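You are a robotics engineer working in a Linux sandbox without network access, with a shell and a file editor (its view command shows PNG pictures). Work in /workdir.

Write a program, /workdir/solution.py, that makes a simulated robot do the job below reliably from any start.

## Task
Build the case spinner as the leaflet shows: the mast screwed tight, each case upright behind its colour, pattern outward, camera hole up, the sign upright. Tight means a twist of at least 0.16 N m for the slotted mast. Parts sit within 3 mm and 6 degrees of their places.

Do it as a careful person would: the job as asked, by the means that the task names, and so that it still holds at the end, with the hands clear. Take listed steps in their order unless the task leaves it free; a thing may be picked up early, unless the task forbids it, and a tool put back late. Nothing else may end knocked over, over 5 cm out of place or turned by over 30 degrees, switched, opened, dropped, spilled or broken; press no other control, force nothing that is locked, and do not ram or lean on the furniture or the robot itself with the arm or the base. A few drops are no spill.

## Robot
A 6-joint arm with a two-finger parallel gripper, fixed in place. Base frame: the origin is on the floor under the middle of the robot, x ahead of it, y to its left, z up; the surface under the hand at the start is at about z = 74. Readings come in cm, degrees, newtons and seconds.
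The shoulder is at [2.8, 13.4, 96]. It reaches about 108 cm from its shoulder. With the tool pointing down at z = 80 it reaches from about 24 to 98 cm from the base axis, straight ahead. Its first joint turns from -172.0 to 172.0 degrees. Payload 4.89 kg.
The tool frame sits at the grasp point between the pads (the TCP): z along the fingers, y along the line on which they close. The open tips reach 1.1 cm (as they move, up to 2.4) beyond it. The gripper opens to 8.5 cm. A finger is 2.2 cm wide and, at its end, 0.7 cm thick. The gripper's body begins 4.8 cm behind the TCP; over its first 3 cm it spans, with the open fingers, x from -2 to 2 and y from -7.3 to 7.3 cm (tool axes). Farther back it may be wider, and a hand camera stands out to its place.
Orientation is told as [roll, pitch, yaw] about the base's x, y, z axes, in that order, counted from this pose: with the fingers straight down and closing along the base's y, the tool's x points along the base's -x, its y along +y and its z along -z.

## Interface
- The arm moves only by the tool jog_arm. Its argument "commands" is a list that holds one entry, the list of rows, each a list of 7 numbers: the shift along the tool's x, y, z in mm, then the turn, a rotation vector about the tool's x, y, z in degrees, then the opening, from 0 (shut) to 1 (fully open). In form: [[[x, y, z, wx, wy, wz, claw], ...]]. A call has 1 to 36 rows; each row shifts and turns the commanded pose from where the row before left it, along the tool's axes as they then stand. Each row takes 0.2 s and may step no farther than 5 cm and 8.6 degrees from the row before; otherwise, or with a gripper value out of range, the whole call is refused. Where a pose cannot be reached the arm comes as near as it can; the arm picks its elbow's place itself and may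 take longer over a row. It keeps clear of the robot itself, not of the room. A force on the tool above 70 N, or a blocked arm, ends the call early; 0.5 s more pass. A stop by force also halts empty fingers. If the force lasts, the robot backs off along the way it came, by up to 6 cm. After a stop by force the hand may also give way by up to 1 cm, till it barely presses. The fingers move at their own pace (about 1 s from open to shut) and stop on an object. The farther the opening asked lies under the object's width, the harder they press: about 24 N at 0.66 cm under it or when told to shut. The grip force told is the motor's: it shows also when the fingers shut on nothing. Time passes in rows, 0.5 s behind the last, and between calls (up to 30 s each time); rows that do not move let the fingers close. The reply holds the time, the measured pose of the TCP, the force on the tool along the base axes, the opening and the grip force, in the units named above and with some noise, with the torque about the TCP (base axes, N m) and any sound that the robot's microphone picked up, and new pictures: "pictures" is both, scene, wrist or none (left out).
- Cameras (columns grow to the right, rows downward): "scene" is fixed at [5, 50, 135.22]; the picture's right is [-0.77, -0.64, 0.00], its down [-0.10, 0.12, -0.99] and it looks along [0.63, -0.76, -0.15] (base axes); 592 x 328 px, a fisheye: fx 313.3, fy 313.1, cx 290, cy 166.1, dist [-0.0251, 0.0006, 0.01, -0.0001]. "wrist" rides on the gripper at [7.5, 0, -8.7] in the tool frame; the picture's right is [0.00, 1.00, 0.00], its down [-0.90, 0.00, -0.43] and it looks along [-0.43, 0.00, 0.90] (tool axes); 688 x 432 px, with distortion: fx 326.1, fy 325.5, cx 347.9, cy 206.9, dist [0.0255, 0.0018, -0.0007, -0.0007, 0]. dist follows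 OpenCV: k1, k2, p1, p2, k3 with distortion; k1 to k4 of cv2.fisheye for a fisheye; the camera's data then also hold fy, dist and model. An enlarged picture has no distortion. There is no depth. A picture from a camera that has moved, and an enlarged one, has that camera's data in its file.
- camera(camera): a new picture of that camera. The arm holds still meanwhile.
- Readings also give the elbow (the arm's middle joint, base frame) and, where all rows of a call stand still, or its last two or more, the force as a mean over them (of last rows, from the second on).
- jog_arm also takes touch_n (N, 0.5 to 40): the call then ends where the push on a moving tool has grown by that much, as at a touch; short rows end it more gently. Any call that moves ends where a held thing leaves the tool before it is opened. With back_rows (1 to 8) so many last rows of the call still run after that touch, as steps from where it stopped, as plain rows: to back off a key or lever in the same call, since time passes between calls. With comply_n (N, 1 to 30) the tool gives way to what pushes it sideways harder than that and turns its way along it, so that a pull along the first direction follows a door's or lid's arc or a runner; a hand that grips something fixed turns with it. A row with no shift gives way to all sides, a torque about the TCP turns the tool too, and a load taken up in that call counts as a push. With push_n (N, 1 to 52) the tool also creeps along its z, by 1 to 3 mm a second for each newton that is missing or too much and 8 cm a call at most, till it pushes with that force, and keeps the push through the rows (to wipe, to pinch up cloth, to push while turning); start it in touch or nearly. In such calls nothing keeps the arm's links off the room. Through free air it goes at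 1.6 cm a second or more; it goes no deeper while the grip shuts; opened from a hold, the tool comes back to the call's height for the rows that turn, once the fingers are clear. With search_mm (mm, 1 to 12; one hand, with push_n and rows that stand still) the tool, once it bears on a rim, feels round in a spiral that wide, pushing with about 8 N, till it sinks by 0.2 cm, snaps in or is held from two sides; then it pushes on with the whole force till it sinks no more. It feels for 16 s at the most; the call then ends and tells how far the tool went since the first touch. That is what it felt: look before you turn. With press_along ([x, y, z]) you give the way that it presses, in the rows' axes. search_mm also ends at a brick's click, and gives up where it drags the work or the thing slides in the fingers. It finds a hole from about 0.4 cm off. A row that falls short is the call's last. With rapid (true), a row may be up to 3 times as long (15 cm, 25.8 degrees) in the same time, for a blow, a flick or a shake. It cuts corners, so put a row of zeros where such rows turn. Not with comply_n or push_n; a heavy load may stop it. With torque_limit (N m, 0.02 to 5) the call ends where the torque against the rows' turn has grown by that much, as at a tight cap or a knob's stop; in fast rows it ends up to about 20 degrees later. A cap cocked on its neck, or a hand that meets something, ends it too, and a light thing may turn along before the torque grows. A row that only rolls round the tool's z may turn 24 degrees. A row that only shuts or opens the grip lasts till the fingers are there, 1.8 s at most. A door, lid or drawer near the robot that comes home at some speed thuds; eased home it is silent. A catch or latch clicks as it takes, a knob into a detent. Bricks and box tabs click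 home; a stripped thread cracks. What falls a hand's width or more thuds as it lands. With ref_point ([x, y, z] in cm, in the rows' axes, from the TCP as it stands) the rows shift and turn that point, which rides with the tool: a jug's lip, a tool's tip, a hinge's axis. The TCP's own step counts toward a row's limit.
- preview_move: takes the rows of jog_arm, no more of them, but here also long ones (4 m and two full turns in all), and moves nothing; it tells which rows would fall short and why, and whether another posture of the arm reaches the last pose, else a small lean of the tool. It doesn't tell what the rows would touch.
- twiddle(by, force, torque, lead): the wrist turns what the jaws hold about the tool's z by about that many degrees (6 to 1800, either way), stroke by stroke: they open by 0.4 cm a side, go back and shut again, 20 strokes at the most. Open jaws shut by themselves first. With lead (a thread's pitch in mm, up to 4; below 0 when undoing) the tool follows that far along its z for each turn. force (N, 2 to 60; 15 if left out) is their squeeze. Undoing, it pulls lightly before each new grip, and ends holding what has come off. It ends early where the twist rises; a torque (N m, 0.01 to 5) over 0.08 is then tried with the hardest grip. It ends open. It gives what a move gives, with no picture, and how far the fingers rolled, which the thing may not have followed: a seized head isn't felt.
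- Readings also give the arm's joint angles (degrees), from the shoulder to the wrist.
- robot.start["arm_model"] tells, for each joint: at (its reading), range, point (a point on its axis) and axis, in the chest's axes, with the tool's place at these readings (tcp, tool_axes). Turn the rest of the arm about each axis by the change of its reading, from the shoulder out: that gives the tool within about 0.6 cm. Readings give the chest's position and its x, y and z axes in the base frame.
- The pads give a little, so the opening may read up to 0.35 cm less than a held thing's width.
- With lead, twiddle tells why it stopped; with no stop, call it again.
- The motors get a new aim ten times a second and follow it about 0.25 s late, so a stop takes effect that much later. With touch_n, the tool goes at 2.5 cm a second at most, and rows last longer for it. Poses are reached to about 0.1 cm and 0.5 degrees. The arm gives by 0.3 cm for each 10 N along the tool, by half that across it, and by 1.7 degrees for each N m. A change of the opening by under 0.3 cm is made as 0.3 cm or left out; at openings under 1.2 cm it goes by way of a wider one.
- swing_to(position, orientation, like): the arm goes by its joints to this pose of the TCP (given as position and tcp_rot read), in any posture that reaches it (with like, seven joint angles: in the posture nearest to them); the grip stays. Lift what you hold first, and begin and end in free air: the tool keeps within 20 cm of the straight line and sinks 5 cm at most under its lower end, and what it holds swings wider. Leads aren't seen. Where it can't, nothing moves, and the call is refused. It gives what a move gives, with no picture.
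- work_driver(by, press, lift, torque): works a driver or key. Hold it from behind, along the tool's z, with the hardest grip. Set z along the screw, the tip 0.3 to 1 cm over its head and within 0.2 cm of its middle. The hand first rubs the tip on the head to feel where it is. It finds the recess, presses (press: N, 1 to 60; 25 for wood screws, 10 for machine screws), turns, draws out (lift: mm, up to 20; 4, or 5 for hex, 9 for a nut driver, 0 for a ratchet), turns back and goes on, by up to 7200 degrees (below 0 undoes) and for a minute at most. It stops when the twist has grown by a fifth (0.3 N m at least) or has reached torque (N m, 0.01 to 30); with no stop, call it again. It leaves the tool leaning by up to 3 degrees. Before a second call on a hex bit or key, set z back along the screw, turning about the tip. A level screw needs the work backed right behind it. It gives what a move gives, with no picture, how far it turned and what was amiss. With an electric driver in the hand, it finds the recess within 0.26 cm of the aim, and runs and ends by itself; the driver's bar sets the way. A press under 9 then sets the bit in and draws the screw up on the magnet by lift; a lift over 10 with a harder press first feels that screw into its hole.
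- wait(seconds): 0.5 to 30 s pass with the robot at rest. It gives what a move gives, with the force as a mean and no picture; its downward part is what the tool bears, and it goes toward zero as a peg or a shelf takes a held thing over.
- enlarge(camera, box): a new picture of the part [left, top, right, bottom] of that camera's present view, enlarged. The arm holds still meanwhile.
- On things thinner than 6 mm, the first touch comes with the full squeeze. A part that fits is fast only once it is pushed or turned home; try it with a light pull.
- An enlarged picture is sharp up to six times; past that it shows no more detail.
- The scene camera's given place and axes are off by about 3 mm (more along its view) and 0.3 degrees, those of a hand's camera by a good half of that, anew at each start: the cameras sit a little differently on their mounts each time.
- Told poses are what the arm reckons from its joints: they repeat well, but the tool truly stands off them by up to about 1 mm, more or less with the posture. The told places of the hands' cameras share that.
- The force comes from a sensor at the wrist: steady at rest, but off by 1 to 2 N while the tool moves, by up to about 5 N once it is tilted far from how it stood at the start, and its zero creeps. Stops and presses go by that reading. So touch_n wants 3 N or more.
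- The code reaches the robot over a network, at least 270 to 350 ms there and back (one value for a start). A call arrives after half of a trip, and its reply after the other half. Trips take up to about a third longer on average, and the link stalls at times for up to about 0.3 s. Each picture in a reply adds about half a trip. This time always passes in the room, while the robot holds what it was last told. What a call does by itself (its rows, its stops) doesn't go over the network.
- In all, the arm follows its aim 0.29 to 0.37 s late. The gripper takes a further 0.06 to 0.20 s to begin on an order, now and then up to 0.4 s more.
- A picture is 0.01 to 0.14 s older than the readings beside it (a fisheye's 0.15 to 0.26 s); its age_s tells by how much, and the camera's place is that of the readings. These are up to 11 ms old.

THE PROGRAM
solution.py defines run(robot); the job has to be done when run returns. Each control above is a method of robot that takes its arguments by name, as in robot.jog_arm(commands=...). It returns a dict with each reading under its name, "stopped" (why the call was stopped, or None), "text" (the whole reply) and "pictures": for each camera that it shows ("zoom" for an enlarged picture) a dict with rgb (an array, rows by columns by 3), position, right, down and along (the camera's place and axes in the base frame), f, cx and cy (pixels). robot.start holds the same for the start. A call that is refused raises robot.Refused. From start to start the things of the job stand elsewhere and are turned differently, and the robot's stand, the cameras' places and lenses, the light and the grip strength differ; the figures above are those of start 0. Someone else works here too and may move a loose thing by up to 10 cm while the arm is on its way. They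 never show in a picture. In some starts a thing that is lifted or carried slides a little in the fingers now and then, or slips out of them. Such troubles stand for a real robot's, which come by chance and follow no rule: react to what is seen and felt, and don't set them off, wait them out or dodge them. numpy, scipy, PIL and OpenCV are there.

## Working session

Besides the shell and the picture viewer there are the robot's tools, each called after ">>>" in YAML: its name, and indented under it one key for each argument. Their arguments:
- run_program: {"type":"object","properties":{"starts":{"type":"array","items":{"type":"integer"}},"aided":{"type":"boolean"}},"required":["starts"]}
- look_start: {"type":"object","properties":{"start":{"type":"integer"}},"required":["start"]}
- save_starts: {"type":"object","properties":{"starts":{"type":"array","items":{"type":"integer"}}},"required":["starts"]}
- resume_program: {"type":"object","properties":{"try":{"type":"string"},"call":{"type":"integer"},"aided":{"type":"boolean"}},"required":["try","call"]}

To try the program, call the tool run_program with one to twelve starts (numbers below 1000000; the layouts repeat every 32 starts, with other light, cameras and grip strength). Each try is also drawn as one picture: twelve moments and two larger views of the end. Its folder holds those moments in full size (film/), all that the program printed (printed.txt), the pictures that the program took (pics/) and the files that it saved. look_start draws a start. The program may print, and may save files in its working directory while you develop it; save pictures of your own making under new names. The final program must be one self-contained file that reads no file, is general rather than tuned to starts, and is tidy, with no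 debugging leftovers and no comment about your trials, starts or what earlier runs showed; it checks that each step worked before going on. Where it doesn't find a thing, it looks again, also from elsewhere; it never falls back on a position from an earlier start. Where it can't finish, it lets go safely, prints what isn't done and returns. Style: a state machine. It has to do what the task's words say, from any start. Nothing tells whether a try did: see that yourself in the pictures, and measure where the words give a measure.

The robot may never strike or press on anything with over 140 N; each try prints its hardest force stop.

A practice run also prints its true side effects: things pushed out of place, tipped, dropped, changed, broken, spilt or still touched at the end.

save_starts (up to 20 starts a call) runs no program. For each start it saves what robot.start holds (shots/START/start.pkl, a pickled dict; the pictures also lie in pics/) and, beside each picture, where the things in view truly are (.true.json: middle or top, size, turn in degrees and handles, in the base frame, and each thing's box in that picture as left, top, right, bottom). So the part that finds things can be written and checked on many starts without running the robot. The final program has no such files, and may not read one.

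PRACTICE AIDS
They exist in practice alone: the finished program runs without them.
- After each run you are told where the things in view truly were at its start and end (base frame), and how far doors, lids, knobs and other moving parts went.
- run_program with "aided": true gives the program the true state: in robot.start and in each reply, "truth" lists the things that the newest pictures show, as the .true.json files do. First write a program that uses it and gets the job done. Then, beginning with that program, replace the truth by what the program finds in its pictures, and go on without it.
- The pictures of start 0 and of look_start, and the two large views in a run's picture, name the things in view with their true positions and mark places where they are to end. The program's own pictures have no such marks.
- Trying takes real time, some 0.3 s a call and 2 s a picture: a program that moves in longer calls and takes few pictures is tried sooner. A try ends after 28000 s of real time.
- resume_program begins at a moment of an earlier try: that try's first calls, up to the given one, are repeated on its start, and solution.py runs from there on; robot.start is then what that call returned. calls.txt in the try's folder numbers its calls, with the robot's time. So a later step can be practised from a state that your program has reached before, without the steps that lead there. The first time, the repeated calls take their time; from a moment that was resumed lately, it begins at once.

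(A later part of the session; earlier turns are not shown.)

```bash
cd /workdir && cat src/70_job.py; cat dev/trace.py dev/snap.py dev/truth.py; cat tmp/rv.py tmp/sub.py devbuild.sh
```

```text
# --------------------------------------------------------------------------
# The job
# --------------------------------------------------------------------------

TWIST = 0.25            # N m, with a margin over the 0.16 that count as tight
MOST_SETBACKS = 8
# Views of the table as (point seen, from the mat's middle; yaw; tilt; distance):
SURVEY_VIEWS = (((-6, 28), 0, 30, 42), ((-4, 26), -90, 10, 42), ((-2, -4), -90, 10, 42), ((-6, -8), 0, 30, 42),
                ((-6, -34), 0, 30, 42), ((-4, -20), 90, 10, 42), ((0, -40), 90, 20, 42))
FOOT_VIEWS = (((0, 0), 130, 12, 30), ((0, 0), 45, 25, 30), ((0, 0), -45, 25, 40), ((0, 0), -130, 12, 30))


class Step:
    """A part's place on the part of an earlier step, and how far above that place it is lined up."""

    def __init__(self, name, kind, base, place, rise, turns=(0,)):
        self.name, self.kind, self.base, self.place, self.rise, self.turns = name, kind, base, place, rise, turns
        self.part = None

    def seats(self):
        return [self.base.part.pose @ self.place @ turn(z=angle) for angle in self.turns]

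    def nearest_seat(self, where):
        seats = self.seats()
        if len(seats) > 2:
            return seats[0] @ turn(z=heading((inverse(seats[0]) @ where)[:3, 0]))
        return min(seats, key=lambda seat: gap(seat, where)[1])


def leaflet_stages():
    """The leaflet's pictures in their order; the steps within one may come in any order."""
    def on_post(kind, height):
        return Step(f'the {kind.name} on the post', kind, foot, shift(z=height), STUD_TOP + 1.0 - height, range(0, 360, 30))

    foot = Step('the foot on the mat', FOOT, None, None, 0)
    ring, disc = on_post(RING, FOOT_TOP), on_post(DISC, FOOT_TOP + RING_HEIGHT)
    collar, mast = on_post(COLLAR, FOOT_TOP + RING_HEIGHT + DISC_HEIGHT), on_post(MAST, SHOULDER)
    holders = [Step(f'the holder behind {colour}', HOLDER, disc,
                    turn(z=90 * side) @ shift(PEG_CIRCLE, 0, DISC_PLATE) @ turn(z=90), PEG_HEIGHT + 1.2)
               for side, colour in enumerate(COLOURS)]
    cases = [Step(f'the {colour} case in its holder', CASES[colour], holder, shift(z=HOLDER_FLOOR),
                  HOLDER_HEIGHT - HOLDER_FLOOR + 0.8) for colour, holder in zip(COLOURS, holders)]
    sign = Step('the sign in the slot', SIGN, mast, shift(z=MAST_HEIGHT - SLOT_DEPTH), SLOT_DEPTH + 1.0, (0, 180))
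    return [[foot], [ring], [disc], [collar], [mast], holders, cases, [sign]]


class State(enum.Enum):
    """Each state's value names the method of Job that does its work and gives the next state."""
    SURVEY = 'survey'
    CHOOSE = 'choose'
    SEARCH = 'search'
    REACH = 'reach'
    TAKE = 'take'
    CARRY = 'carry'
    SEAT = 'seat'
    SET_DOWN = 'set_down'
    TIGHTEN = 'tighten'
    CHECK = 'check'
    REVIEW = 'review'
    RECOVER = 'recover'
    GIVE_UP = 'give_up'
    END = 'end'


class Job:
    """The state machine."""

    def __init__(self, robot):
        self.robot, self.arm, self.world = robot, Arm(robot), World()
        self.planner = Planner(self.world, self.arm.kinematics)
        self.camera = Camera(robot.start['pictures']['wrist'], self.arm.told)
        self.stages = leaflet_stages()
        self.steps = [step for stage in self.stages for step in stage]
        self.step = None        # the step at hand; none while a part is only moved aside
        self.plan = None
        self.is_carrying = False
        self.way_out = None     # the free pose from which the hand went in close
        self.is_surveyed = False
        self.setbacks = 0

    def run(self):
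        state = State.SURVEY
        while state is not State.END:
            try:
                state = getattr(self, state.value)()
            except (Trouble, self.robot.Refused) as trouble:
                print(f'Trouble in state {state.name}: {trouble}')
                self.setbacks += 1
                if state is State.GIVE_UP:
                    state = State.END
                else:
                    state = State.RECOVER if self.setbacks < MOST_SETBACKS else State.GIVE_UP

    # Means that the states share

    def go(self, *waypoints, **options):
        why = self.arm.move(*waypoints, **options)
        self.check_grip()
        if why:
            raise Trouble(f'the arm was stopped: {why}')

    def check_grip(self):
        if self.is_carrying:
            thing, grasp = self.plan.thing, self.plan.grasp
            thing.pose = self.arm.tool @ inverse(grasp.tool)
            if self.arm.width < 0.5 * grasp.width or 'left the tool' in self.arm.reading['text']:
                self.is_carrying, thing.is_lost = False, True
                raise Trouble(f'the {thing.kind.name} slipped out of the fingers')

    def travel(self, goal):
        if self.is_carrying:
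            thing, grasp = self.plan.thing, self.plan.grasp
            self.go(*self.planner.route(self.arm.aim, goal, grasp.width, thing, grasp), stride=2.5, swing=6.0)
        else:
            self.go(*self.planner.route(self.arm.aim, goal, max(self.arm.width, self.arm.opening)))

    def look(self):
        view = View(self.robot.camera(camera='wrist')['pictures']['wrist'], self.camera, self.arm.told, self.arm.width)
        self.arm.agree_with(view.tool)
        return view

    def look_from(self, sights):
        """Views for each (point, yaw, tilt, distance) that the arm can look along."""
        views = []
        for sight in sights:
            tool = self.planner.viewpoint(*sight, self.camera)
            if tool is not None:
                self.travel(tool)
                self.arm.set_opening(FULL_OPENING)
                views.append(self.look())
        if not views:
            raise Trouble('there is no place to look from')
        return views

    def look_round(self, point, distance=28):
        side = 1 if self.arm.kinematics.attitude(self.arm.aim)[2] > 0 else -1
        return self.look_from([(point, side * yaw, 28, distance) for yaw in (55, -55)])

    def look_over_mat(self, sights):
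        middle = self.world.the(MAT).middle
        return self.look_from([(middle + (*spot, 1.2), *angles) for spot, *angles in sights])

    def let_go(self):
        """Opens the fingers and lifts them off the part."""
        self.is_carrying, self.way_out = False, shift(z=APPROACH) @ self.arm.aim
        self.arm.set_opening(max(self.arm.opening, self.plan.grasp.opening))
        self.go(shift(z=2) @ self.arm.aim, stride=1.0)
        self.go(self.way_out, stride=2.5)
        self.way_out = None

    def measure_grip(self, view):
        """The pose of the part in the hand; one that has slid in the fingers is from now on taken as it is."""
        thing, grasp = self.plan.thing, self.plan.grasp
        thing.pose = view.tool @ inverse(grasp.tool)
        firm = self.world.fit(thing, [view], GRIPPED, frame=view.tool, reaches=(0.3, 0.15, 0.1))
        slid = self.world.fit(thing, [view], SLID, frame=view.tool, reaches=(1.5, 0.8, 0.4, 0.2, 0.1))
        if slid.support > max(firm.support + 0.08, WELL_SEEN):
            grasp.tool = inverse(slid.pose) @ view.tool
            return slid.pose
        return firm.pose if firm.support > WELL_SEEN else thing.pose

    def line_up(self):
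        """Measures the part in the hand and its place in one picture, and moves it right above that."""
        plan, base = self.plan, self.step.base.part
        for _ in range(3):
            view, place = self.look(), inverse(base.pose) @ plan.goal
            plan.thing.pose = now = self.measure_grip(view)
            if plan.thing.kind is not DISC and not self.world.follow_spinner([view]) and base.kind in (FOOT, DISC):
                raise Trouble('the spinner is not where it was')
            if base.kind in (HOLDER, MAST) and not self.world.follow(base, [view], BUILT_IN, reaches=(0.5, 0.25, 0.12)):
                raise Trouble(f'the {base.kind.name} is not where it was')
            plan.goal = base.pose @ place
            if self.planner.cost_at(plan.thing, plan.grasp, plan.goal, plan.rise) == math.inf:
                raise Trouble(f'the {plan.thing.kind.name} cannot be put in as it is held')
            wanted = shift(z=plan.rise) @ plan.goal
            if gap(now, wanted)[1] < 1.0:
                if math.dist(now[:2, 3], wanted[:2, 3]) < 0.04:
                    return
                wanted[:3, :3] = now[:3, :3]
            self.go(wanted @ inverse(now) @ self.arm.aim, stride=1.0, swing=3.0)

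    def height(self):
        """How far the part in the hand is above its goal."""
        self.check_grip()
        return self.plan.thing.pose[2, 3] - self.plan.goal[2, 3]

    # The states

    def survey(self):
        """Finds the mat, learns the camera's errors from the foot and the disc, and finds the parts."""
        for x, y in ((66, 11), (66, -15), (66, 37), (55, 11), (78, 11)):
            if not self.world.every(MAT):
                views = self.look_from([(np.array([x, y, TABLE_TOP]), 0, 24, 55)])
                self.camera.learn_tint(views[0])
                self.world.search(MAT, views, (45, -50), (100, 70))
        wide, near = self.look_over_mat(SURVEY_VIEWS), self.look_over_mat(FOOT_VIEWS)
        self.camera.learn_mount(wide + near)
        self.world.search_table([FOOT, DISC], wide)
        adjust([self.world.the(FOOT), self.world.the(DISC)], wide + near, self.world.things, LEVEL, camera=self.camera)
        self.world.follow(self.world.the(MAT), wide, LEVEL)
        self.world.search_table(self.world.missing(), wide)
        self.world.find_peg(wide + near)
        self.steps[0].part = self.world.the(FOOT)
        self.is_surveyed = True
        return State.CHOOSE

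    def choose(self):
        """Plans the easiest of the steps that are due, or else a move that makes one of them possible."""
        due = next((due for stage in self.stages for due in [[step for step in stage if step.part is None]] if due), None)
        if due is None:
            return State.REVIEW
        if self.world.missing():
            return State.SEARCH
        pairs = [(step, thing) for step in due for thing in self.world.loose(step.kind)]
        options = [(plan, step) for step, thing in pairs
                   for plan in itertools.islice(self.planner.plans(thing, step.seats(), step.rise), 1)]
        if options:
            self.plan, self.step = min(options, key=lambda option: option[0].cost)
            return State.REACH
        for step, thing in pairs:
            self.plan, self.step = self.planner.detour(thing, step.seats(), step.rise), None
            if self.plan:
                return State.REACH
        raise Trouble(f'there is no way to put {due[0].name}')

    def search(self):
        """Looks for lost parts round where they were, and then all over the table."""
        for thing in [thing for thing in self.world.things if thing.is_lost]:
            spot = np.array([*thing.middle[:2], TABLE_TOP + 2])
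            views = self.look_from([(spot, yaw, tilt, 40) for yaw, tilt in ((-80, 20), (0, 30), (80, 20))])
            self.world.search(thing.kind, views, spot[:2] - 18, spot[:2] + 18)
        if self.world.missing():
            self.world.search_table(self.world.missing(), self.look_over_mat(SURVEY_VIEWS))
        if self.world.missing():
            raise Trouble(f'the {self.world.missing()[0].name} cannot be found')
        return State.CHOOSE

    def reach(self):
        """Brings the hand over the part, and makes sure that it lies as it was planned."""
        thing, grasp = self.plan.thing, self.plan.grasp
        planned = thing.pose
        hover = planned @ grasp.tool @ shift(z=-APPROACH)
        yaw = self.arm.kinematics.attitude(hover)[2]
        views = self.look_from([(thing.middle, yaw - math.copysign(70, yaw), 28, 28)])
        if self.planner.clearances([hover], FULL_OPENING, self.planner.obstacles()).min() < 1.5:
            self.arm.set_opening(grasp.opening)
        self.travel(hover)
        views.append(self.look())
        fit = self.world.settle(thing, views)
        if fit.support < WELL_SEEN or self.world.fit(fit.thing, views[-1:], SEATED, thing, reaches=(0.2,)).support < 0.3:
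            thing.is_lost = True
            raise Trouble(f'the {thing.kind.name} is not where it was')
        thing.pose = fit.pose
        if np.linalg.norm(carry(planned, thing.kind.corners) - carry(thing.pose, thing.kind.corners), axis=1).max() > 0.7:
            return State.CHOOSE
        return State.TAKE

    def take(self):
        """Puts the fingers round the part, looks whether it is still there, shuts them and lifts it."""
        thing, grasp = self.plan.thing, self.plan.grasp
        tool = thing.pose @ grasp.tool
        self.way_out = tool @ shift(z=-APPROACH)
        self.arm.set_opening(grasp.opening)
        self.go(self.way_out, tool @ shift(z=-7), stride=2.0)
        if self.arm.feel(tool, 6):
            raise Trouble(f'the fingers met something on their way to the {thing.kind.name}')
        view = self.look()
        if not self.world.follow(thing, [view], AT_HAND, reaches=(0.5, 0.25, 0.12)):
            thing.is_lost = True
            raise Trouble(f'the {thing.kind.name} is not between the fingers')
        self.arm.set_opening(0.0)
        if self.arm.width < 0.5 * grasp.width or abs(self.arm.width - grasp.width) > 0.45:
            raise Trouble(f'the fingers did not shut on the {thing.kind.name}')
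        off = inverse(view.tool) @ thing.pose @ grasp.tool
        grasp.tool = grasp.tool @ shift(-off[0, 3], 0, -off[2, 3])
        self.is_carrying, self.way_out = True, None
        self.go(shift(z=4.5) @ self.arm.aim, stride=0.8)
        return State.CARRY

    def carry(self):
        self.travel(shift(z=self.plan.rise) @ self.plan.goal @ self.plan.grasp.tool)
        return State.SEAT if self.step else State.SET_DOWN

    def seat(self):
        """Lowers the part till it bears on something, and feels for its place if that is not yet the seat."""
        kind = self.plan.thing.kind
        home = 0.4 + (THREAD_LENGTH if kind is MAST else 0)
        for attempt in range(4):
            self.line_up()
            self.way_out = self.arm.aim
            self.arm.feel(shift(z=-self.plan.rise - 0.6) @ self.way_out, 4 if kind.rack else 6, stride=0.2)
            if self.height() > home and (attempt > 0 or self.step.base.kind is FOOT):
                self.arm.press_down(12, 3)
            if self.height() < home:
                if kind is MAST:
                    return State.TIGHTEN
                self.let_go()
                return State.CHECK
            self.go(self.way_out, stride=1.0)
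        raise Trouble(f'{self.step.name} does not go home')

    def set_down(self):
        """Stands the part on a place from which it is taken again later."""
        plan = self.plan
        plan.thing.pose = self.measure_grip(self.look())
        self.way_out = shift(z=plan.rise) @ plan.goal @ inverse(plan.thing.pose) @ self.arm.aim
        self.go(self.way_out, stride=1.0, swing=3.0)
        self.arm.feel(shift(z=-plan.rise - 0.8) @ self.way_out, 4, stride=0.2)
        if self.height() < 0.5:
            plan.thing.pose = plan.thing.home = plan.goal
        self.let_go()
        return State.CHOOSE

    def tighten(self):
        """Turns the mast down its thread until the twist has risen to what is asked."""
        self.is_carrying, self.way_out = False, None
        self.plan.thing.pose = self.plan.goal
        for _ in range(4):
            self.arm.call('twiddle', by=1800, force=20, torque=TWIST, lead=THREAD_PITCH)
            self.arm.opening, why = self.arm.width, self.arm.reading['stopped']
            if why:
                break
        self.let_go()
        if 'rose to the torque' not in str(why):
            raise Trouble(f'the mast did not get tight: {why}')
        return State.CHECK

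    def check(self):
        """Looks from two sides whether the part sits in its place."""
        thing, step, foot = self.plan.thing, self.step, self.world.the(FOOT)
        stand = foot.pose
        views = self.look_round(carry(thing.pose, (0, 0, 1.5 * thing.kind.half[2])))
        if not self.world.follow(thing, views, SEATED):
            thing.is_lost = True
            raise Trouble(f'{step.name} cannot be seen')
        if thing.kind is not DISC:
            self.world.follow_spinner(views)
        seat = step.nearest_seat(thing.pose)
        x, y, z = (inverse(seat) @ thing.pose)[:3, 3]
        if math.hypot(x, y) > 0.25 or z > 0.3 or gap(seat, thing.pose)[1] > 4:
            raise Trouble(f'{step.name} is not in its place')
        if thing.kind is MAST:
            seat = seat @ turn(z=slot_heading(views, pose(seat[:3, :3], carry(thing.pose, MAST_HEIGHT * UP))))
        thing.pose, thing.base, step.part = seat, step.base.part, thing
        if gap(stand, foot.pose)[0] < 0.25:
            self.world.move(foot, stand)    # as it was measured from right above, which is truer
        print(f'Done: {step.name}')
        for view in views:
            self.world.check_loose_things(view)
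        return State.CHOOSE

    def review(self):
        print('The case spinner is built.')
        return State.END

    def recover(self):
        """Backs the hand away; a part that it still holds is put back."""
        if not self.is_surveyed:
            return State.SURVEY
        way_out, self.way_out = self.way_out, None
        if not self.is_carrying and self.arm.opening == 0:
            self.arm.set_opening(self.plan.grasp.opening)
        if way_out is not None:
            self.go(way_out, stride=1.0)
        if self.is_carrying:
            self.plan, self.step = self.planner.way_back(self.plan.thing, self.plan.grasp), None
            return State.CARRY
        return State.CHOOSE

    def give_up(self):
        print('Not done:', ', '.join(step.name for step in self.steps if step.part is None))
        return State.END


def run(robot):
    Job(robot).run()

np.set_printoptions(suppress=True, linewidth=220, precision=2)
DEV = dict(calls=0, truth=[], snaps=[], job=None, indent='')
def log(*a):
    with open('log.txt', 'a') as f: builtins.print(*a, file=f)
def print(*a):
    log('>>', *a)
    if not str(a[0]).startswith('Done'): builtins.print(*[str(x)[:160] for x in a])
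def dump(tag, **more):
    DEV['snaps'].append(dict(tag=tag, call=DEV['calls'], **more, **snapshot(DEV['job'])))
    with open('snaps.pkl', 'ab') as f: pickle.dump(DEV['snaps'].pop(), f)
KNOWN = ('joints allow', 'taken', 'time', 'position', 'tcp_rot', 'wrist_', 'width', 'grasp_force', 'joint angles', 'elbow', 'chest', 'mean force', 'stop', 'strokes', 'picture', 'wrist', 'truth')
class Proxy:
    def __init__(s, robot): s.robot, s.start, s.Refused = robot, robot.start, robot.Refused
    def __getattr__(s, name):
        def f(**k):
            r = getattr(s.robot, name)(**k); DEV['calls'] += 1
            if r.get('truth') and r.get('pictures'): DEV['truth'] = r['truth']
            if r.get('stopped') or name not in ('jog_arm', 'camera', 'enlarge') or 'touch_n' in k or 'push_n' in k:
                log(f"    [{DEV['calls']}] {name} t={r['time']:.0f} p={r['position']} F={r['wrist_force']} w={r['width']}", (r.get('stopped') or '').replace('the force on the tool changed by as much as was asked', 'TOUCH').split('; the commanded')[0][:200],
                    [l for l in r['text'].split('\n') if l.strip() and not l.startswith(KNOWN)] or '')
            elif any(l.strip() and not l.startswith(KNOWN) for l in r['text'].split('\n')): log(f"    [{DEV['calls']}]", [l[:200] for l in r['text'].split('\n') if l.strip() and not l.startswith(KNOWN)])
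            return r
        return f
def terr(thing):
    t = nearest_truth(thing, DEV['truth'])
    if not t or thing.kind is MAT: return ''
    ref = [x for x in DEV['truth'] if x['name'] == 'spinner foot']
    dy = '' if thing.kind.period == 0 else ' dyaw %.1f' % wrap(heading(thing.pose[:3, 0]) - t['yaw'] - (90 if thing.kind is DISC else 0))
    return f"err {thing.middle - t['centre']}{dy} tilt {angle_between(thing.pose[:3, 2], UP):.1f}/{t['tilt']}"
def _wrap_state(name):
    inner = getattr(Job, name)
    def f(job):
        log(f"{name.upper()} call={DEV['calls']} t={job.arm.reading['time']:.0f} cpu={_time.process_time():.0f}")
        dump(name)
        try: r = inner(job)
        except (Trouble, job.robot.Refused): raise
        except Exception: log(traceback.format_exc()); raise
        if name == 'choose' and r is State.REACH:
            p = job.plan; tool = p.thing.pose @ p.grasp.tool
            log(f"  plan {job.step.name if job.step else 'DETOUR ' + p.thing.kind.name} cost={p.cost:.1f} from {p.thing.middle} {p.thing.rest} att={job.arm.kinematics.attitude(tool)} to att={job.arm.kinematics.attitude(p.goal @ p.grasp.tool)} tcp={p.grasp.tool[:3, 3]} w={p.grasp.width} open={p.grasp.opening:.1f}")
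        if name == 'take': log(f'  width {job.arm.width}')
        if name in ('survey', 'search'):
            log('  missing', [k.name for k in job.world.missing()], 'cam', job.camera.error[:3, 3], rotation_vector(job.camera.error[:3, :3]))
        return r
    setattr(Job, name, f)
for _s in State:
    if _s is not State.END: _wrap_state(_s.value)
_look = Job.look
def look(job, *a, **k):
    v = _look(job, *a, **k); dump('look'); return v
Job.look = look
_fit = World.fit
NAMES = {id(v): k for k, v in globals().items() if isinstance(v, tuple) and len(v) == 6 and k.isupper()}
def fit(world, thing, views, spread, *a, **o):
    import sys
    f = _fit(world, thing, views, spread, *a, **o); caller = sys._getframe(1).f_code.co_name
    if caller in ('follow', 'follow_spinner', 'measure_grip', 'reach'):
        fr = o.get('frame', thing.pose); d = inverse(fr) @ f.pose @ inverse(thing.pose) @ fr
        log(f"  fit[{DEV['calls']}] {thing.kind.name} {NAMES.get(id(spread))} s={f.support:.2f} n={f.count} d={d[:3, 3]} r={rotation_vector(d[:3, :3]).round(1)} {terr(f.thing)}")
    return f
World.fit = fit
_seat = Step.nearest_seat
def nearest_seat(step, where):
    r = _seat(step, where); log(f'  miss {step.name} d={(inverse(r) @ where)[:3, 3]} a={gap(r, where)[1]:.1f}'); return r
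Step.nearest_seat = nearest_seat
_height = Job.height
def height(job):
    r = _height(job)
    if DEV.get('h') != DEV['calls']: log(f'  height {r:.2f} off={(job.plan.thing.pose - job.plan.goal)[:2, 3]}')
    DEV['h'] = DEV['calls']; return r
Job.height = height
_slot = slot_heading
def slot_heading(views, top):
    r = _slot(views, top); t = [x for x in DEV['truth'] if x['name'] == 'slotted mast']
    log(f"  slot {wrap(2 * (r + heading(top[:3, 0]))) / 2:.1f} true {t and t[0]['yaw']}"); return r
_take = Job.take
def take(job):
    log('  at pick:', terr(job.plan.thing)); return _take(job)
Job.take = take
RESUME = None
def run(robot):
    job = DEV['job'] = Job(Proxy(robot))
    if RESUME:
        import base64
        s = pickle.loads(base64.b64decode(RESUME)); restore(job, s); DEV['calls'] = s['call']
        job.survey = lambda: State(s['tag'])
    job.run()
    log(f"END t={job.arm.reading['time']:.0f} cpu={_time.process_time():.0f} setbacks={job.setbacks}")

import pickle, builtins, time as _time, traceback
KINDS = dict(mat=MAT, foot=FOOT, ring=RING, collar=COLLAR, disc=DISC, mast=MAST, holder=HOLDER, peg=MAST_PEG, crack=CASE_RACK, srack=SIGN_RACK, sign=SIGN, **CASES)
def kind_key(k): return [n for n in KINDS if KINDS[n] is k][0]
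def snapshot(job):
    T = job.world.things
    ix = lambda t: T.index(t) if t in T else None
    p = job.plan
    return dict(things=[(kind_key(t.kind), t.pose.copy(), ix(t.base), t.is_lost) for t in T], parts=[ix(s.part) for s in job.steps],
                cam=(job.camera.mount, job.camera.error, job.camera.tint), carrying=job.is_carrying, way_out=job.way_out, homes=[t.home for t in T], step=job.steps.index(job.step) if job.step else None,
                plan=None if p is None or ix(p.thing) is None else (ix(p.thing), dict(vars(p.grasp)), p.goal, p.rise, p.cost),
                arm=(job.arm.aim, job.arm.offset, job.arm.opening), told=job.arm.told, width=job.arm.width, time=job.arm.reading['time'])
def restore(job, s):
    T = job.world.things; T[:] = [Thing(KINDS[k], p) for k, p, _, _ in s['things']]
    for t, (_, _, b, lost) in zip(T, s['things']): t.base, t.is_lost = (None if b is None else T[b]), lost
    for st, i in zip(job.steps, s['parts']): st.part = None if i is None else T[i]
    job.camera.mount, job.camera.error, job.camera.tint = s['cam']
    for t, h in zip(T, s['homes']): t.home = h
    job.is_carrying, job.way_out, job.step = s['carrying'], s['way_out'], None if s['step'] is None else job.steps[s['step']]
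    if s['plan']:
        g = Grasp.__new__(Grasp); vars(g).update(s['plan'][1]); job.plan = Plan(T[s['plan'][0]], g, *s['plan'][2:])
    job.arm.aim, job.arm.offset, job.arm.opening = s['arm']
    job.is_surveyed = True

def truth_thing(t):
    """Thing from a truth record (dev only)"""
    n, c, yaw, tilt = t['name'], np.array(t['centre'], float), t.get('yaw', 0), t.get('tilt', 0)
    if n == 'spinner foot': return Thing(FOOT, shift(c[0], c[1], 74.8))
    if n == 'spinner work mat': return Thing(MAT, shift(c[0], c[1], 74.0))
    kind = {'wide bearing ring': RING, 'small collar': COLLAR, 'spinner disc': DISC, 'slotted mast': MAST, 'case holder': HOLDER, 'shop sign': SIGN}.get(n)
    if n.endswith(' case'):
        kind = CASES[n.split()[0]]; R = turn(z=yaw) @ turn(x=tilt - 90)
    elif kind is None: return None
    elif kind is DISC: R = turn(z=yaw + 90)
    else: R = turn(z=yaw)
    return Thing(kind, shift(*c) @ R @ shift(*-kind.centre)) if (tilt < 3 or n.endswith(' case')) else None

TRUE_NAMES = {'ring': 'wide bearing ring', 'collar': 'small collar', 'disc': 'spinner disc', 'mast': 'slotted mast', 'holder': 'case holder', 'sign': 'shop sign', 'foot': 'spinner foot', 'mat': 'spinner work mat', 'blue case': 'blue dragon case', 'pink case': 'pink dotted case', 'green case': 'green star case', 'orange case': 'orange flower case'}
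def nearest_truth(thing, truth):
    c = [t for t in truth if t['name'] == TRUE_NAMES.get(thing.kind.name)]
    return min(c, key=lambda t: math.dist(t['centre'], thing.middle)) if c else None
exec(open('/workdir/tmp/common.py').read()); exec(open('/workdir/dev/snap.py').read())
import json,os,functools
class Rb:
    class Refused(Exception): pass
    start=pickle.load(open('/workdir/shots/0/start.pkl','rb'))
@functools.cache
def snaps(run):
    out=[]
    with open(f'/workdir/runs/{run}/snaps.pkl','rb') as f:
        while True:
            try: out.append(pickle.load(f))
            except EOFError: return out
def picture(run,call):
    P=sorted((p for p in glob.glob(f'/workdir/runs/{run}/pics/*.png') if '/000_' not in p),key=lambda p:int(os.path.basename(p).split('_')[0]))
    L=[s['call'] for s in snaps(run) if s['tag']=='look']
    p=P[L.index(call)-len(L)]
    d=json.load(open(p[:-4]+'.json')); d['rgb']=cv2.imread(p)[...,::-1]
    return d
def job_at(run,call,tag='look'):
    s=[s for s in snaps(run) if s['call']==call and s['tag']==tag][0]
    job=Job(Rb()); restore(job,s); return job,s
def at(run,call):
    job,s=job_at(run,call)
    v=View(picture(run,call),job.camera,s['told'],s['width'])
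    if job.is_carrying: job.plan.thing.pose=v.tool@inverse(job.plan.grasp.tool)
    return job,v
def looks(run,tag):
    """calls of looks made in a state"""
    out=[]; cur=None
    for s in snaps(run):
        if s['tag']!='look': cur=s['tag']
        elif cur==tag: out.append(s['call'])
    return out
if __name__=='__main__':
    sc=int(sys.argv[1]); ims=[]
    for a in sys.argv[2:]:
        run,call=a.split(':'); raw=call.endswith('r'); job,v=at(run,int(call.rstrip('r')))
        T=[t for t in job.world.things if not t.is_lost]
        im=draw(v,[] if raw else T,T,sc=sc); cv2.putText(im,a,(5,20),0,0.6,(0,255,255),2); ims.append(im)
    sheet(ims,2 if sc==1 else 1)
def sub(path, old, new, count=1):
    path='/workdir/'+path
    s=open(path).read()
    assert s.count(old)>=1, (path, old)
    open(path,'w').write(s.replace(old,new,count))
#!/bin/sh
cd /workdir && python build.py dev/truth.py dev/snap.py dev/trace.py "$@"
```

```bash
cd /workdir && cat tmp/common.py tmp/z.py tmp/st.py; ls runs | tail -12; grep -n "" runs/013_start22/log.txt | sed -n '/blue case in its holder/,$p' | cut -c1-220 | head -90
```

```text
import glob, pickle, numpy as np, cv2, sys, time
SRC=''.join(open(p).read() for p in sorted(glob.glob('/workdir/src/*.py')))
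exec(compile(SRC,'src','exec'))
exec(open('/workdir/dev/truth.py').read())
STARTS=[33,35,43,45,46,54,61]
def load(s): return pickle.load(open(f'/workdir/runs/011_start{s}/data.pkl','rb'))
np.set_printoptions(suppress=True,linewidth=220,precision=2)
def views_of(D):
    S=D['shots']; cam=Camera(S['over']['pic'],S['over']['tool'])
    V={n:View(s['pic'],cam,s['tool'],s['width']) for n,s in S.items() if n!='up'}
    cam.learn_tint(V['over']); cam.learn_mount(list(V.values()))
    return cam,V
def draw(view,things,others=None,reach=0.3,sc=2):
    im=cv2.resize(np.clip(view.rgb,0,255).astype(np.uint8)[...,::-1],None,fx=sc,fy=sc,interpolation=cv2.INTER_CUBIC)
    edge=cv2.morphologyEx(cv2.resize(view.clear,None,fx=sc,fy=sc),cv2.MORPH_GRADIENT,np.ones((2,2)))>0; im[edge]=(255,255,0)
    for t in things:
        m=Match(t,view,[o for o in (others or things) if o is not t],reach)
        if not len(m.points): continue
        for p,h in zip(view.project(carry(t.pose,m.points)),m.hits()):
            cv2.circle(im,tuple(np.round((p+.5)*sc-.5).astype(int).tolist()),1,(0,255,0) if h>.5 else (0,0,255),-1)
    return np.ascontiguousarray(im[::-1,::-1])
NOM=pose(np.array([[0,1,0],[-np.cos(np.radians(25.49)),0,-np.sin(np.radians(25.49))],[-np.sin(np.radians(25.49)),0,np.cos(np.radians(25.49))]]).T,(7.5,0,-8.7))
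def zoom_view(path,tint,width=8.5):
    r=pickle.load(open(path,'rb')); p=list(r['pictures'].values())[-1]; T=told_place(p)@inverse(NOM)
    cam=Camera(p,T); cam.tint=tint; return View(p,cam,T,width),r.get('truth')
def racks(things):
    out=[]
    for t in things:
        if t.kind in CASES.values() or t.kind is SIGN:
            out.append(Thing(SIGN_RACK if t.kind is SIGN else CASE_RACK, shift(*t.pose[:2,3],74.8)@turn(z=heading(t.pose[:3,0]))))
    return out
def wire(im,view,thing,sc,col=(255,0,255)):
    im=np.ascontiguousarray(im[::-1,::-1])
    for so in thing.kind.solids:
        P=(view.project(carry(thing.pose,so.points))+.5)*sc-.5
        cv2.polylines(im,[cv2.convexHull(P.astype(np.float32)).round().astype(np.int32)],True,col,1)
    return np.ascontiguousarray(im[::-1,::-1])
def calibrated(st):
    D=load(st); cam,V=views_of(D)
    G=[t for t in map(truth_thing,D['truth']) if t]; R=racks(G)
    f=[t for t in G if t.kind is FOOT][0]; before=f.middle
    adjust([t for t in G if t.kind in (FOOT,DISC)],list(V.values()),G+R,LEVEL,camera=cam)
    for t in G+R:
        if t.kind not in (FOOT,DISC): t.pose=shift(*(f.middle-before)*[1,1,0])@t.pose
    return D,cam,V,G,R
def crop(view,things,others,thing,size=340,sc=None,reach=.3):
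    px=view.project(carry(thing.pose,thing.kind.corners)); c=(px.max(0)+px.min(0))/2; ext=(px.max(0)-px.min(0)).max()+16
    sc=sc or max(1,int(size/ext+.5)); im=draw(view,things,others,reach,sc)[::-1,::-1]
    im=np.pad(im,((1500,1500),(1500,1500),(0,0))); u,v=(np.clip(c,-100,800)*sc+1500).astype(int)
    return np.ascontiguousarray(im[v-size//2:v+size//2,u-size//2:u+size//2][::-1,::-1])
def sheet(ims,cols=4,path='/workdir/tmp/a.png'):
    while len(ims)%cols: ims.append(ims[0]*0)
    cv2.imwrite(path,np.vstack([np.hstack(ims[i:i+cols]) for i in range(0,len(ims),cols)]))
exec(open('/workdir/tmp/rv.py').read().split("if __name__")[0])
# z.py RUN:CALL ... zoomed centre strips, raw and with outline of the part at hand
ims=[]
for a in sys.argv[1:]:
    run,call=a.split(':'); job,v=at(run,int(call)); T=[t for t in job.world.things if not t.is_lost]
    for th in ([],[job.plan.thing]):
        im=draw(v,th,T,sc=2)[:760,688-110:688+110].copy(); cv2.putText(im,a[4:],(5,20),0,0.5,(0,255,255),2); ims.append(im)
sheet(ims,min(6,len(ims)))
import sys,re,glob
"""st.py RUNPREFIX: one line per step"""
for d in sorted(glob.glob(f'/workdir/runs/{sys.argv[1]}*')):
    print('==',d.split('/')[-1]); cur=''; firm=None
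    for l in open(d+'/log.txt'):
        l=l.rstrip(); m=None
        if l.startswith('  plan'):
            if cur: print(cur)
            cur=re.sub(r'the | on the post| behind| in its holder| in the slot','',l[7:l.index(' cost')])+' c'+re.search(r'cost=(\S+)',l)[1]+(' W' if 'w=0.3' in l else '')
        elif l.startswith('TAKE'): cur+=' @'+re.search(r'call=(\d+)',l)[1]
        elif 'AT_HAND' in l:
            m=re.search(r's=(\S+).*?(err \[.*?\]|$)',l); cur+=f" T{m[1]} {re.sub(' +',' ',m[2][4:])}"
        elif 'GRIPPED' in l: firm=float(re.search(r's=(\S+)',l)[1]); cur+=f' g{firm}'
        elif ' SLID' in l:
            s=float(re.search(r's=(\S+)',l)[1])
            if s>max(firm+.08,.5): cur+=f" SLID{s} "+re.sub(' +',' ',l[l.index('d='):l.index(' err') if ' err' in l else None])
        elif l.startswith('  height'): cur+=' h'+l.split()[1]
        elif l.startswith('  miss ') : cur+=' m'+re.sub(' +',' ',l[l.index('d=')+2:])
        elif l.startswith('  slot'): cur+=l[1:]
        elif 'Trouble' in l: cur+=' !!'+l.split('state ')[1][:60]
        elif l.startswith('    [') and re.search(r"\['(?!joints|taken|fingers)|, '(?!joints)",l): cur+=' {'+re.sub(r'"joints allow.*?\]",? ?','',l[l.rindex(' [',0,l.index("'")):]).strip()[:110]+'}'
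        elif l.startswith('END') or 'Traceback' in l or 'Error' in l: cur+='\n'+l
    print(cur)
011_start60
011_start61
012_start12
012_start17
012_start4
012_start7
013_start0
013_start17
013_start18
013_start22
013_start4
013_start7
510:  plan the blue case in its holder cost=0.7 from [75.86 53.38 81.95] upright att=[ 9.89 -2.85 90.22] to att=[ 8.58 -4.74 60.38] tcp=[ 3.46  0.   15.  ] w=1.14 open=3.1
511:REACH call=270 t=686 cpu=45
512:    [271] ["joints allow a turn about the tool's z of: [160.0, -180.0]"]
513:    [272] ['taken']
514:    [273] ["joints allow a turn about the tool's z of: [240.0, -110.0]"]
515:    [274] ['taken']
516:  fit[274] blue case SEATED s=0.91 n=154 d=[ 0.05 -0.05 -0.12] r=[-0.2 -0.8  0.1] err [ 0.02 -0.08 -0.53] dyaw -0.1 tilt 3.1/93
517:  at pick: err [ 0.04 -0.13 -0.41] dyaw -0.2 tilt 3.3/93
518:TAKE call=274 t=696 cpu=45
519:    [275] ["joints allow a turn about the tool's z of: [240.0, -110.0]"]
520:    [276] ["joints allow a turn about the tool's z of: [240.0, -110.0]"]
521:    [277] jog_arm t=705 p=[75.34, 49.99, 89.33] F=[0.3, 0.1, 0.8] w=3.16  ["joints allow a turn about the tool's z of: [240.0, -110.0]"]
522:    [278] ['taken']
523:  fit[278] blue case AT_HAND s=0.87 n=160 d=[ 0.05  0.01 -0.01] r=[-0. -0. -0.] err [ 0.05 -0.18 -0.42] dyaw -0.2 tilt 3.3/93
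524:    [279] ["joints allow a turn about the tool's z of: [240.0, -110.0]"]
525:    [280] ["joints allow a turn about the tool's z of: [240.0, -110.0]"]
526:  width 1.15
527:CARRY call=280 t=710 cpu=45
528:    [281] ["joints allow a turn about the tool's z of: [230.0, -120.0]"]
529:SEAT call=281 t=717 cpu=45
530:    [282] ['taken']
531:  fit[282] blue case GRIPPED s=0.63 n=100 d=[ 0.05 -0.12  0.01] r=[0.2 0.1 0.3] err [-0.18 -0.21 -0.29] dyaw 0.6 tilt 0.5/91
532:  fit[282] blue case SLID s=0.62 n=102 d=[-0.17 -0.06  0.3 ] r=[0.8 0.8 0.6] err [-0.07 -0.08 -0.58] dyaw 0.3 tilt 1.3/91
533:  fit[282] disc ON_THE_POST s=0.92 n=284 d=[-0.   -0.02 -0.  ] r=[-0.  -0.   0.1] err [-0.1  -0.11 -0.48] dyaw 0.5 tilt 0.2/0
534:  fit[282] holder BUILT_IN s=0.62 n=57 d=[ 0.    0.02 -0.  ] r=[ 0.2  0.  -0.8] err [-0.04 -0.06 -0.38] dyaw -0.3 tilt 0.2/0
535:    [283] ["joints allow a turn about the tool's z of: [230.0, -120.0]"]
536:    [284] ['taken']
537:  fit[284] blue case GRIPPED s=0.63 n=107 d=[ 0.04 -0.12  0.01] r=[0.3 0.1 0.3] err [-0.09 -0.14 -0.27] dyaw 0.6 tilt 0.5/91
538:  fit[284] blue case SLID s=0.66 n=107 d=[-0.07 -0.06  0.36] r=[0.9 0.3 0.5] err [ 0.   -0.04 -0.61] dyaw 0.3 tilt 0.9/91
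539:  fit[284] disc ON_THE_POST s=0.90 n=260 d=[-0.03 -0.01 -0.  ] r=[-0.  -0.  -0.4] err [-0.07 -0.12 -0.49] dyaw 0.2 tilt 0.2/0
540:  fit[284] holder BUILT_IN s=0.71 n=57 d=[-0.01  0.03 -0.  ] r=[0.2 0.  0.1] err [ 0.03 -0.04 -0.38] dyaw -0.6 tilt 0.3/0
541:    [285] ["joints allow a turn about the tool's z of: [230.0, -120.0]"]
542:    [286] ['taken']
543:  fit[286] blue case GRIPPED s=0.59 n=99 d=[ 0.04 -0.12  0.01] r=[0.2 0.1 0.3] err [-0.1  -0.19 -0.27] dyaw 0.6 tilt 0.5/91
544:  fit[286] blue case SLID s=0.68 n=102 d=[-0.01 -0.07  0.25] r=[0.9 0.2 0.6] err [-0.01 -0.15 -0.51] dyaw 0.2 tilt 0.8/91
545:  fit[286] disc ON_THE_POST s=0.92 n=281 d=[-0.   -0.01 -0.  ] r=[-0.  -0.   0.1] err [-0.07 -0.11 -0.49] dyaw 0.3 tilt 0.2/0
546:  fit[286] holder BUILT_IN s=0.68 n=61 d=[ 0.03 -0.   -0.  ] r=[ 0.2  0.  -0. ] err [ 0.01 -0.06 -0.39] dyaw -0.5 tilt 0.5/0
547:    [287] ["joints allow a turn about the tool's z of: [230.0, -120.0]"]
548:    [288] jog_arm t=730 p=[57.61, 21.7, 92.91] F=[-0.6, 0.4, 2.1] w=1.15 stopped in row 35: TOUCH ["joints allow a turn about the tool's z of: [230.0, -120.0]"]
549:  height -0.07 off=[0.13 0.14]
550:    [289] ["joints allow a turn about the tool's z of: [230.0, -120.0]"]
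551:    [290] ["joints allow a turn about the tool's z of: [230.0, -120.0]"]
552:    [291] ["joints allow a turn about the tool's z of: [230.0, -120.0]"]
553:CHECK call=291 t=735 cpu=46
554:    [292] ["joints allow a turn about the tool's z of: [220.0, -120.0]"]
555:    [293] ["joints allow a turn about the tool's z of: [220.0, -120.0]"]
556:    [294] ['taken']
557:    [295] ["joints allow a turn about the tool's z of: [100.0, -250.0]"]
558:    [296] ['taken']
559:  fit[296] blue case SEATED s=0.63 n=270 d=[-0.59 -0.77  0.14] r=[-1.2  3.   0.8] err [-0.23  0.24 -0.49] dyaw 1.2 tilt 2.8/93
560:  fit[296] disc ON_THE_POST s=0.85 n=359 d=[-0.05  0.07  0.  ] r=[-0.  -0.  -1.8] err [-0.06 -0.2  -0.49] dyaw -0.5 tilt 0.2/0
561:  miss the blue case in its holder d=[-0.66 -0.8   0.07] a=3.9
562:>> Trouble in state CHECK: the blue case in its holder is not in its place
563:RECOVER call=296 t=745 cpu=46
564:CHOOSE call=296 t=745 cpu=46
565:  plan the blue case in its holder cost=0.4 from [59.07 24.94 85.31] upright att=[ 2.59 -1.   60.18] to att=[-0.37 -0.3  57.72] tcp=[ 3.25  0.   15.01] w=1.14 open=3.1
566:REACH call=296 t=745 cpu=46
567:    [297] ["joints allow a turn about the tool's z of: [150.0, -200.0]"]
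568:    [298] ['taken']
569:    [299] ["joints allow a turn about the tool's z of: [220.0, -120.0]"]
570:    [300] ['taken']
571:  fit[300] blue case SEATED s=0.81 n=99 d=[-0.02 -0.02 -0.11] r=[-0.   0.1  0.1] err [-0.06 -0.14 -0.52] dyaw -0.4 tilt 2.7/93
572:CHOOSE call=300 t=751 cpu=46
573:  plan the blue case in its holder cost=0.4 from [59.24 24.54 85.39] upright att=[-1.7  -2.21 58.51] to att=[-0.37 -0.3  57.72] tcp=[ 3.25  0.   15.01] w=1.14 open=3.1
574:REACH call=300 t=751 cpu=46
575:    [301] ["joints allow a turn about the tool's z of: [140.0, -200.0]"]
576:    [302] ['taken']
577:    [303] ["joints allow a turn about the tool's z of: [220.0, -120.0]"]
578:    [304] ['taken']
579:  fit[304] blue case SEATED s=0.83 n=148 d=[-0.01 -0.02 -0.26] r=[-0.  -0.3 -0.1] err [ 0.1  -0.17 -0.63] dyaw -0.7 tilt 3.9/93
580:  at pick: err [ 0.07 -0.21 -0.37] dyaw -0.6 tilt 3.9/93
581:TAKE call=304 t=759 cpu=46
582:    [305] ["joints allow a turn about the tool's z of: [220.0, -120.0]"]
583:    [306] ["joints allow a turn about the tool's z of: [220.0, -120.0]"]
584:    [307] jog_arm t=768 p=[57.24, 22.17, 92.9] F=[-0.2, -0.3, 0.6] w=3.19  ["joints allow a turn about the tool's z of: [220.0, -120.0]"]
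585:    [308] ['taken']
586:  fit[308] blue case AT_HAND s=0.80 n=156 d=[-0.03 -0.   -0.  ] r=[-0.  -0.  -0.2] err [ 0.09 -0.18 -0.37] dyaw -0.8 tilt 3.9/93
587:    [309] ["joints allow a turn about the tool's z of: [220.0, -120.0]"]
588:    [310] ["joints allow a turn about the tool's z of: [220.0, -120.0]"]
589:  width 1.15
590:CARRY call=310 t=773 cpu=46
591:    [311] ["joints allow a turn about the tool's z of: [220.0, -120.0]"]
592:SEAT call=311 t=774 cpu=46
593:    [312] ['taken']
594:  fit[312] blue case GRIPPED s=0.64 n=81 d=[ 0.01 -0.09  0.  ] r=[-0.   0.   0.3] err [-0.11 -0.08 -0.33] dyaw 0.5 tilt 0.5/91
595:  fit[312] blue case SLID s=0.68 n=90 d=[ 0.21 -0.04  1.1 ] r=[ 0.4 -1.7  0.2] err [-0.07 -0.07 -1.33] dyaw 0.5 tilt 1.8/91
596:  fit[312] disc ON_THE_POST s=0.91 n=279 d=[ 0.05  0.05 -0.  ] r=[-0.  -0.  -0.2] err [-0.13 -0.21 -0.49] dyaw 0.3 tilt 0.2/0
597:  fit[312] holder BUILT_IN s=0.45 n=39 d=[-0.12  0.29  0.  ] r=[-0.   0.1  0.8] err [-1.54  0.76 -0.29] dyaw 0.3 tilt 0.4/41
598:>> Trouble in state SEAT: the holder is not where it was
599:RECOVER call=312 t=774 cpu=46
```

View /workdir/start0/pics/000_scene.png

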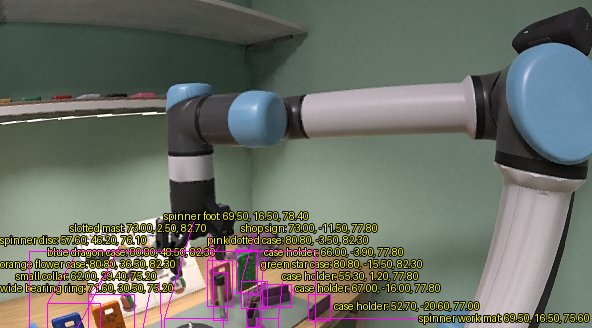

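```bash
cd /workdir && OMP_NUM_THREADS=1 python tmp/rv.py 2 013_start22:282r && cp tmp/a.png tmp/b.png && OMP_NUM_THREADS=1 python tmp/rv.py 2 013_start22:282
```

```text
(no output)
```

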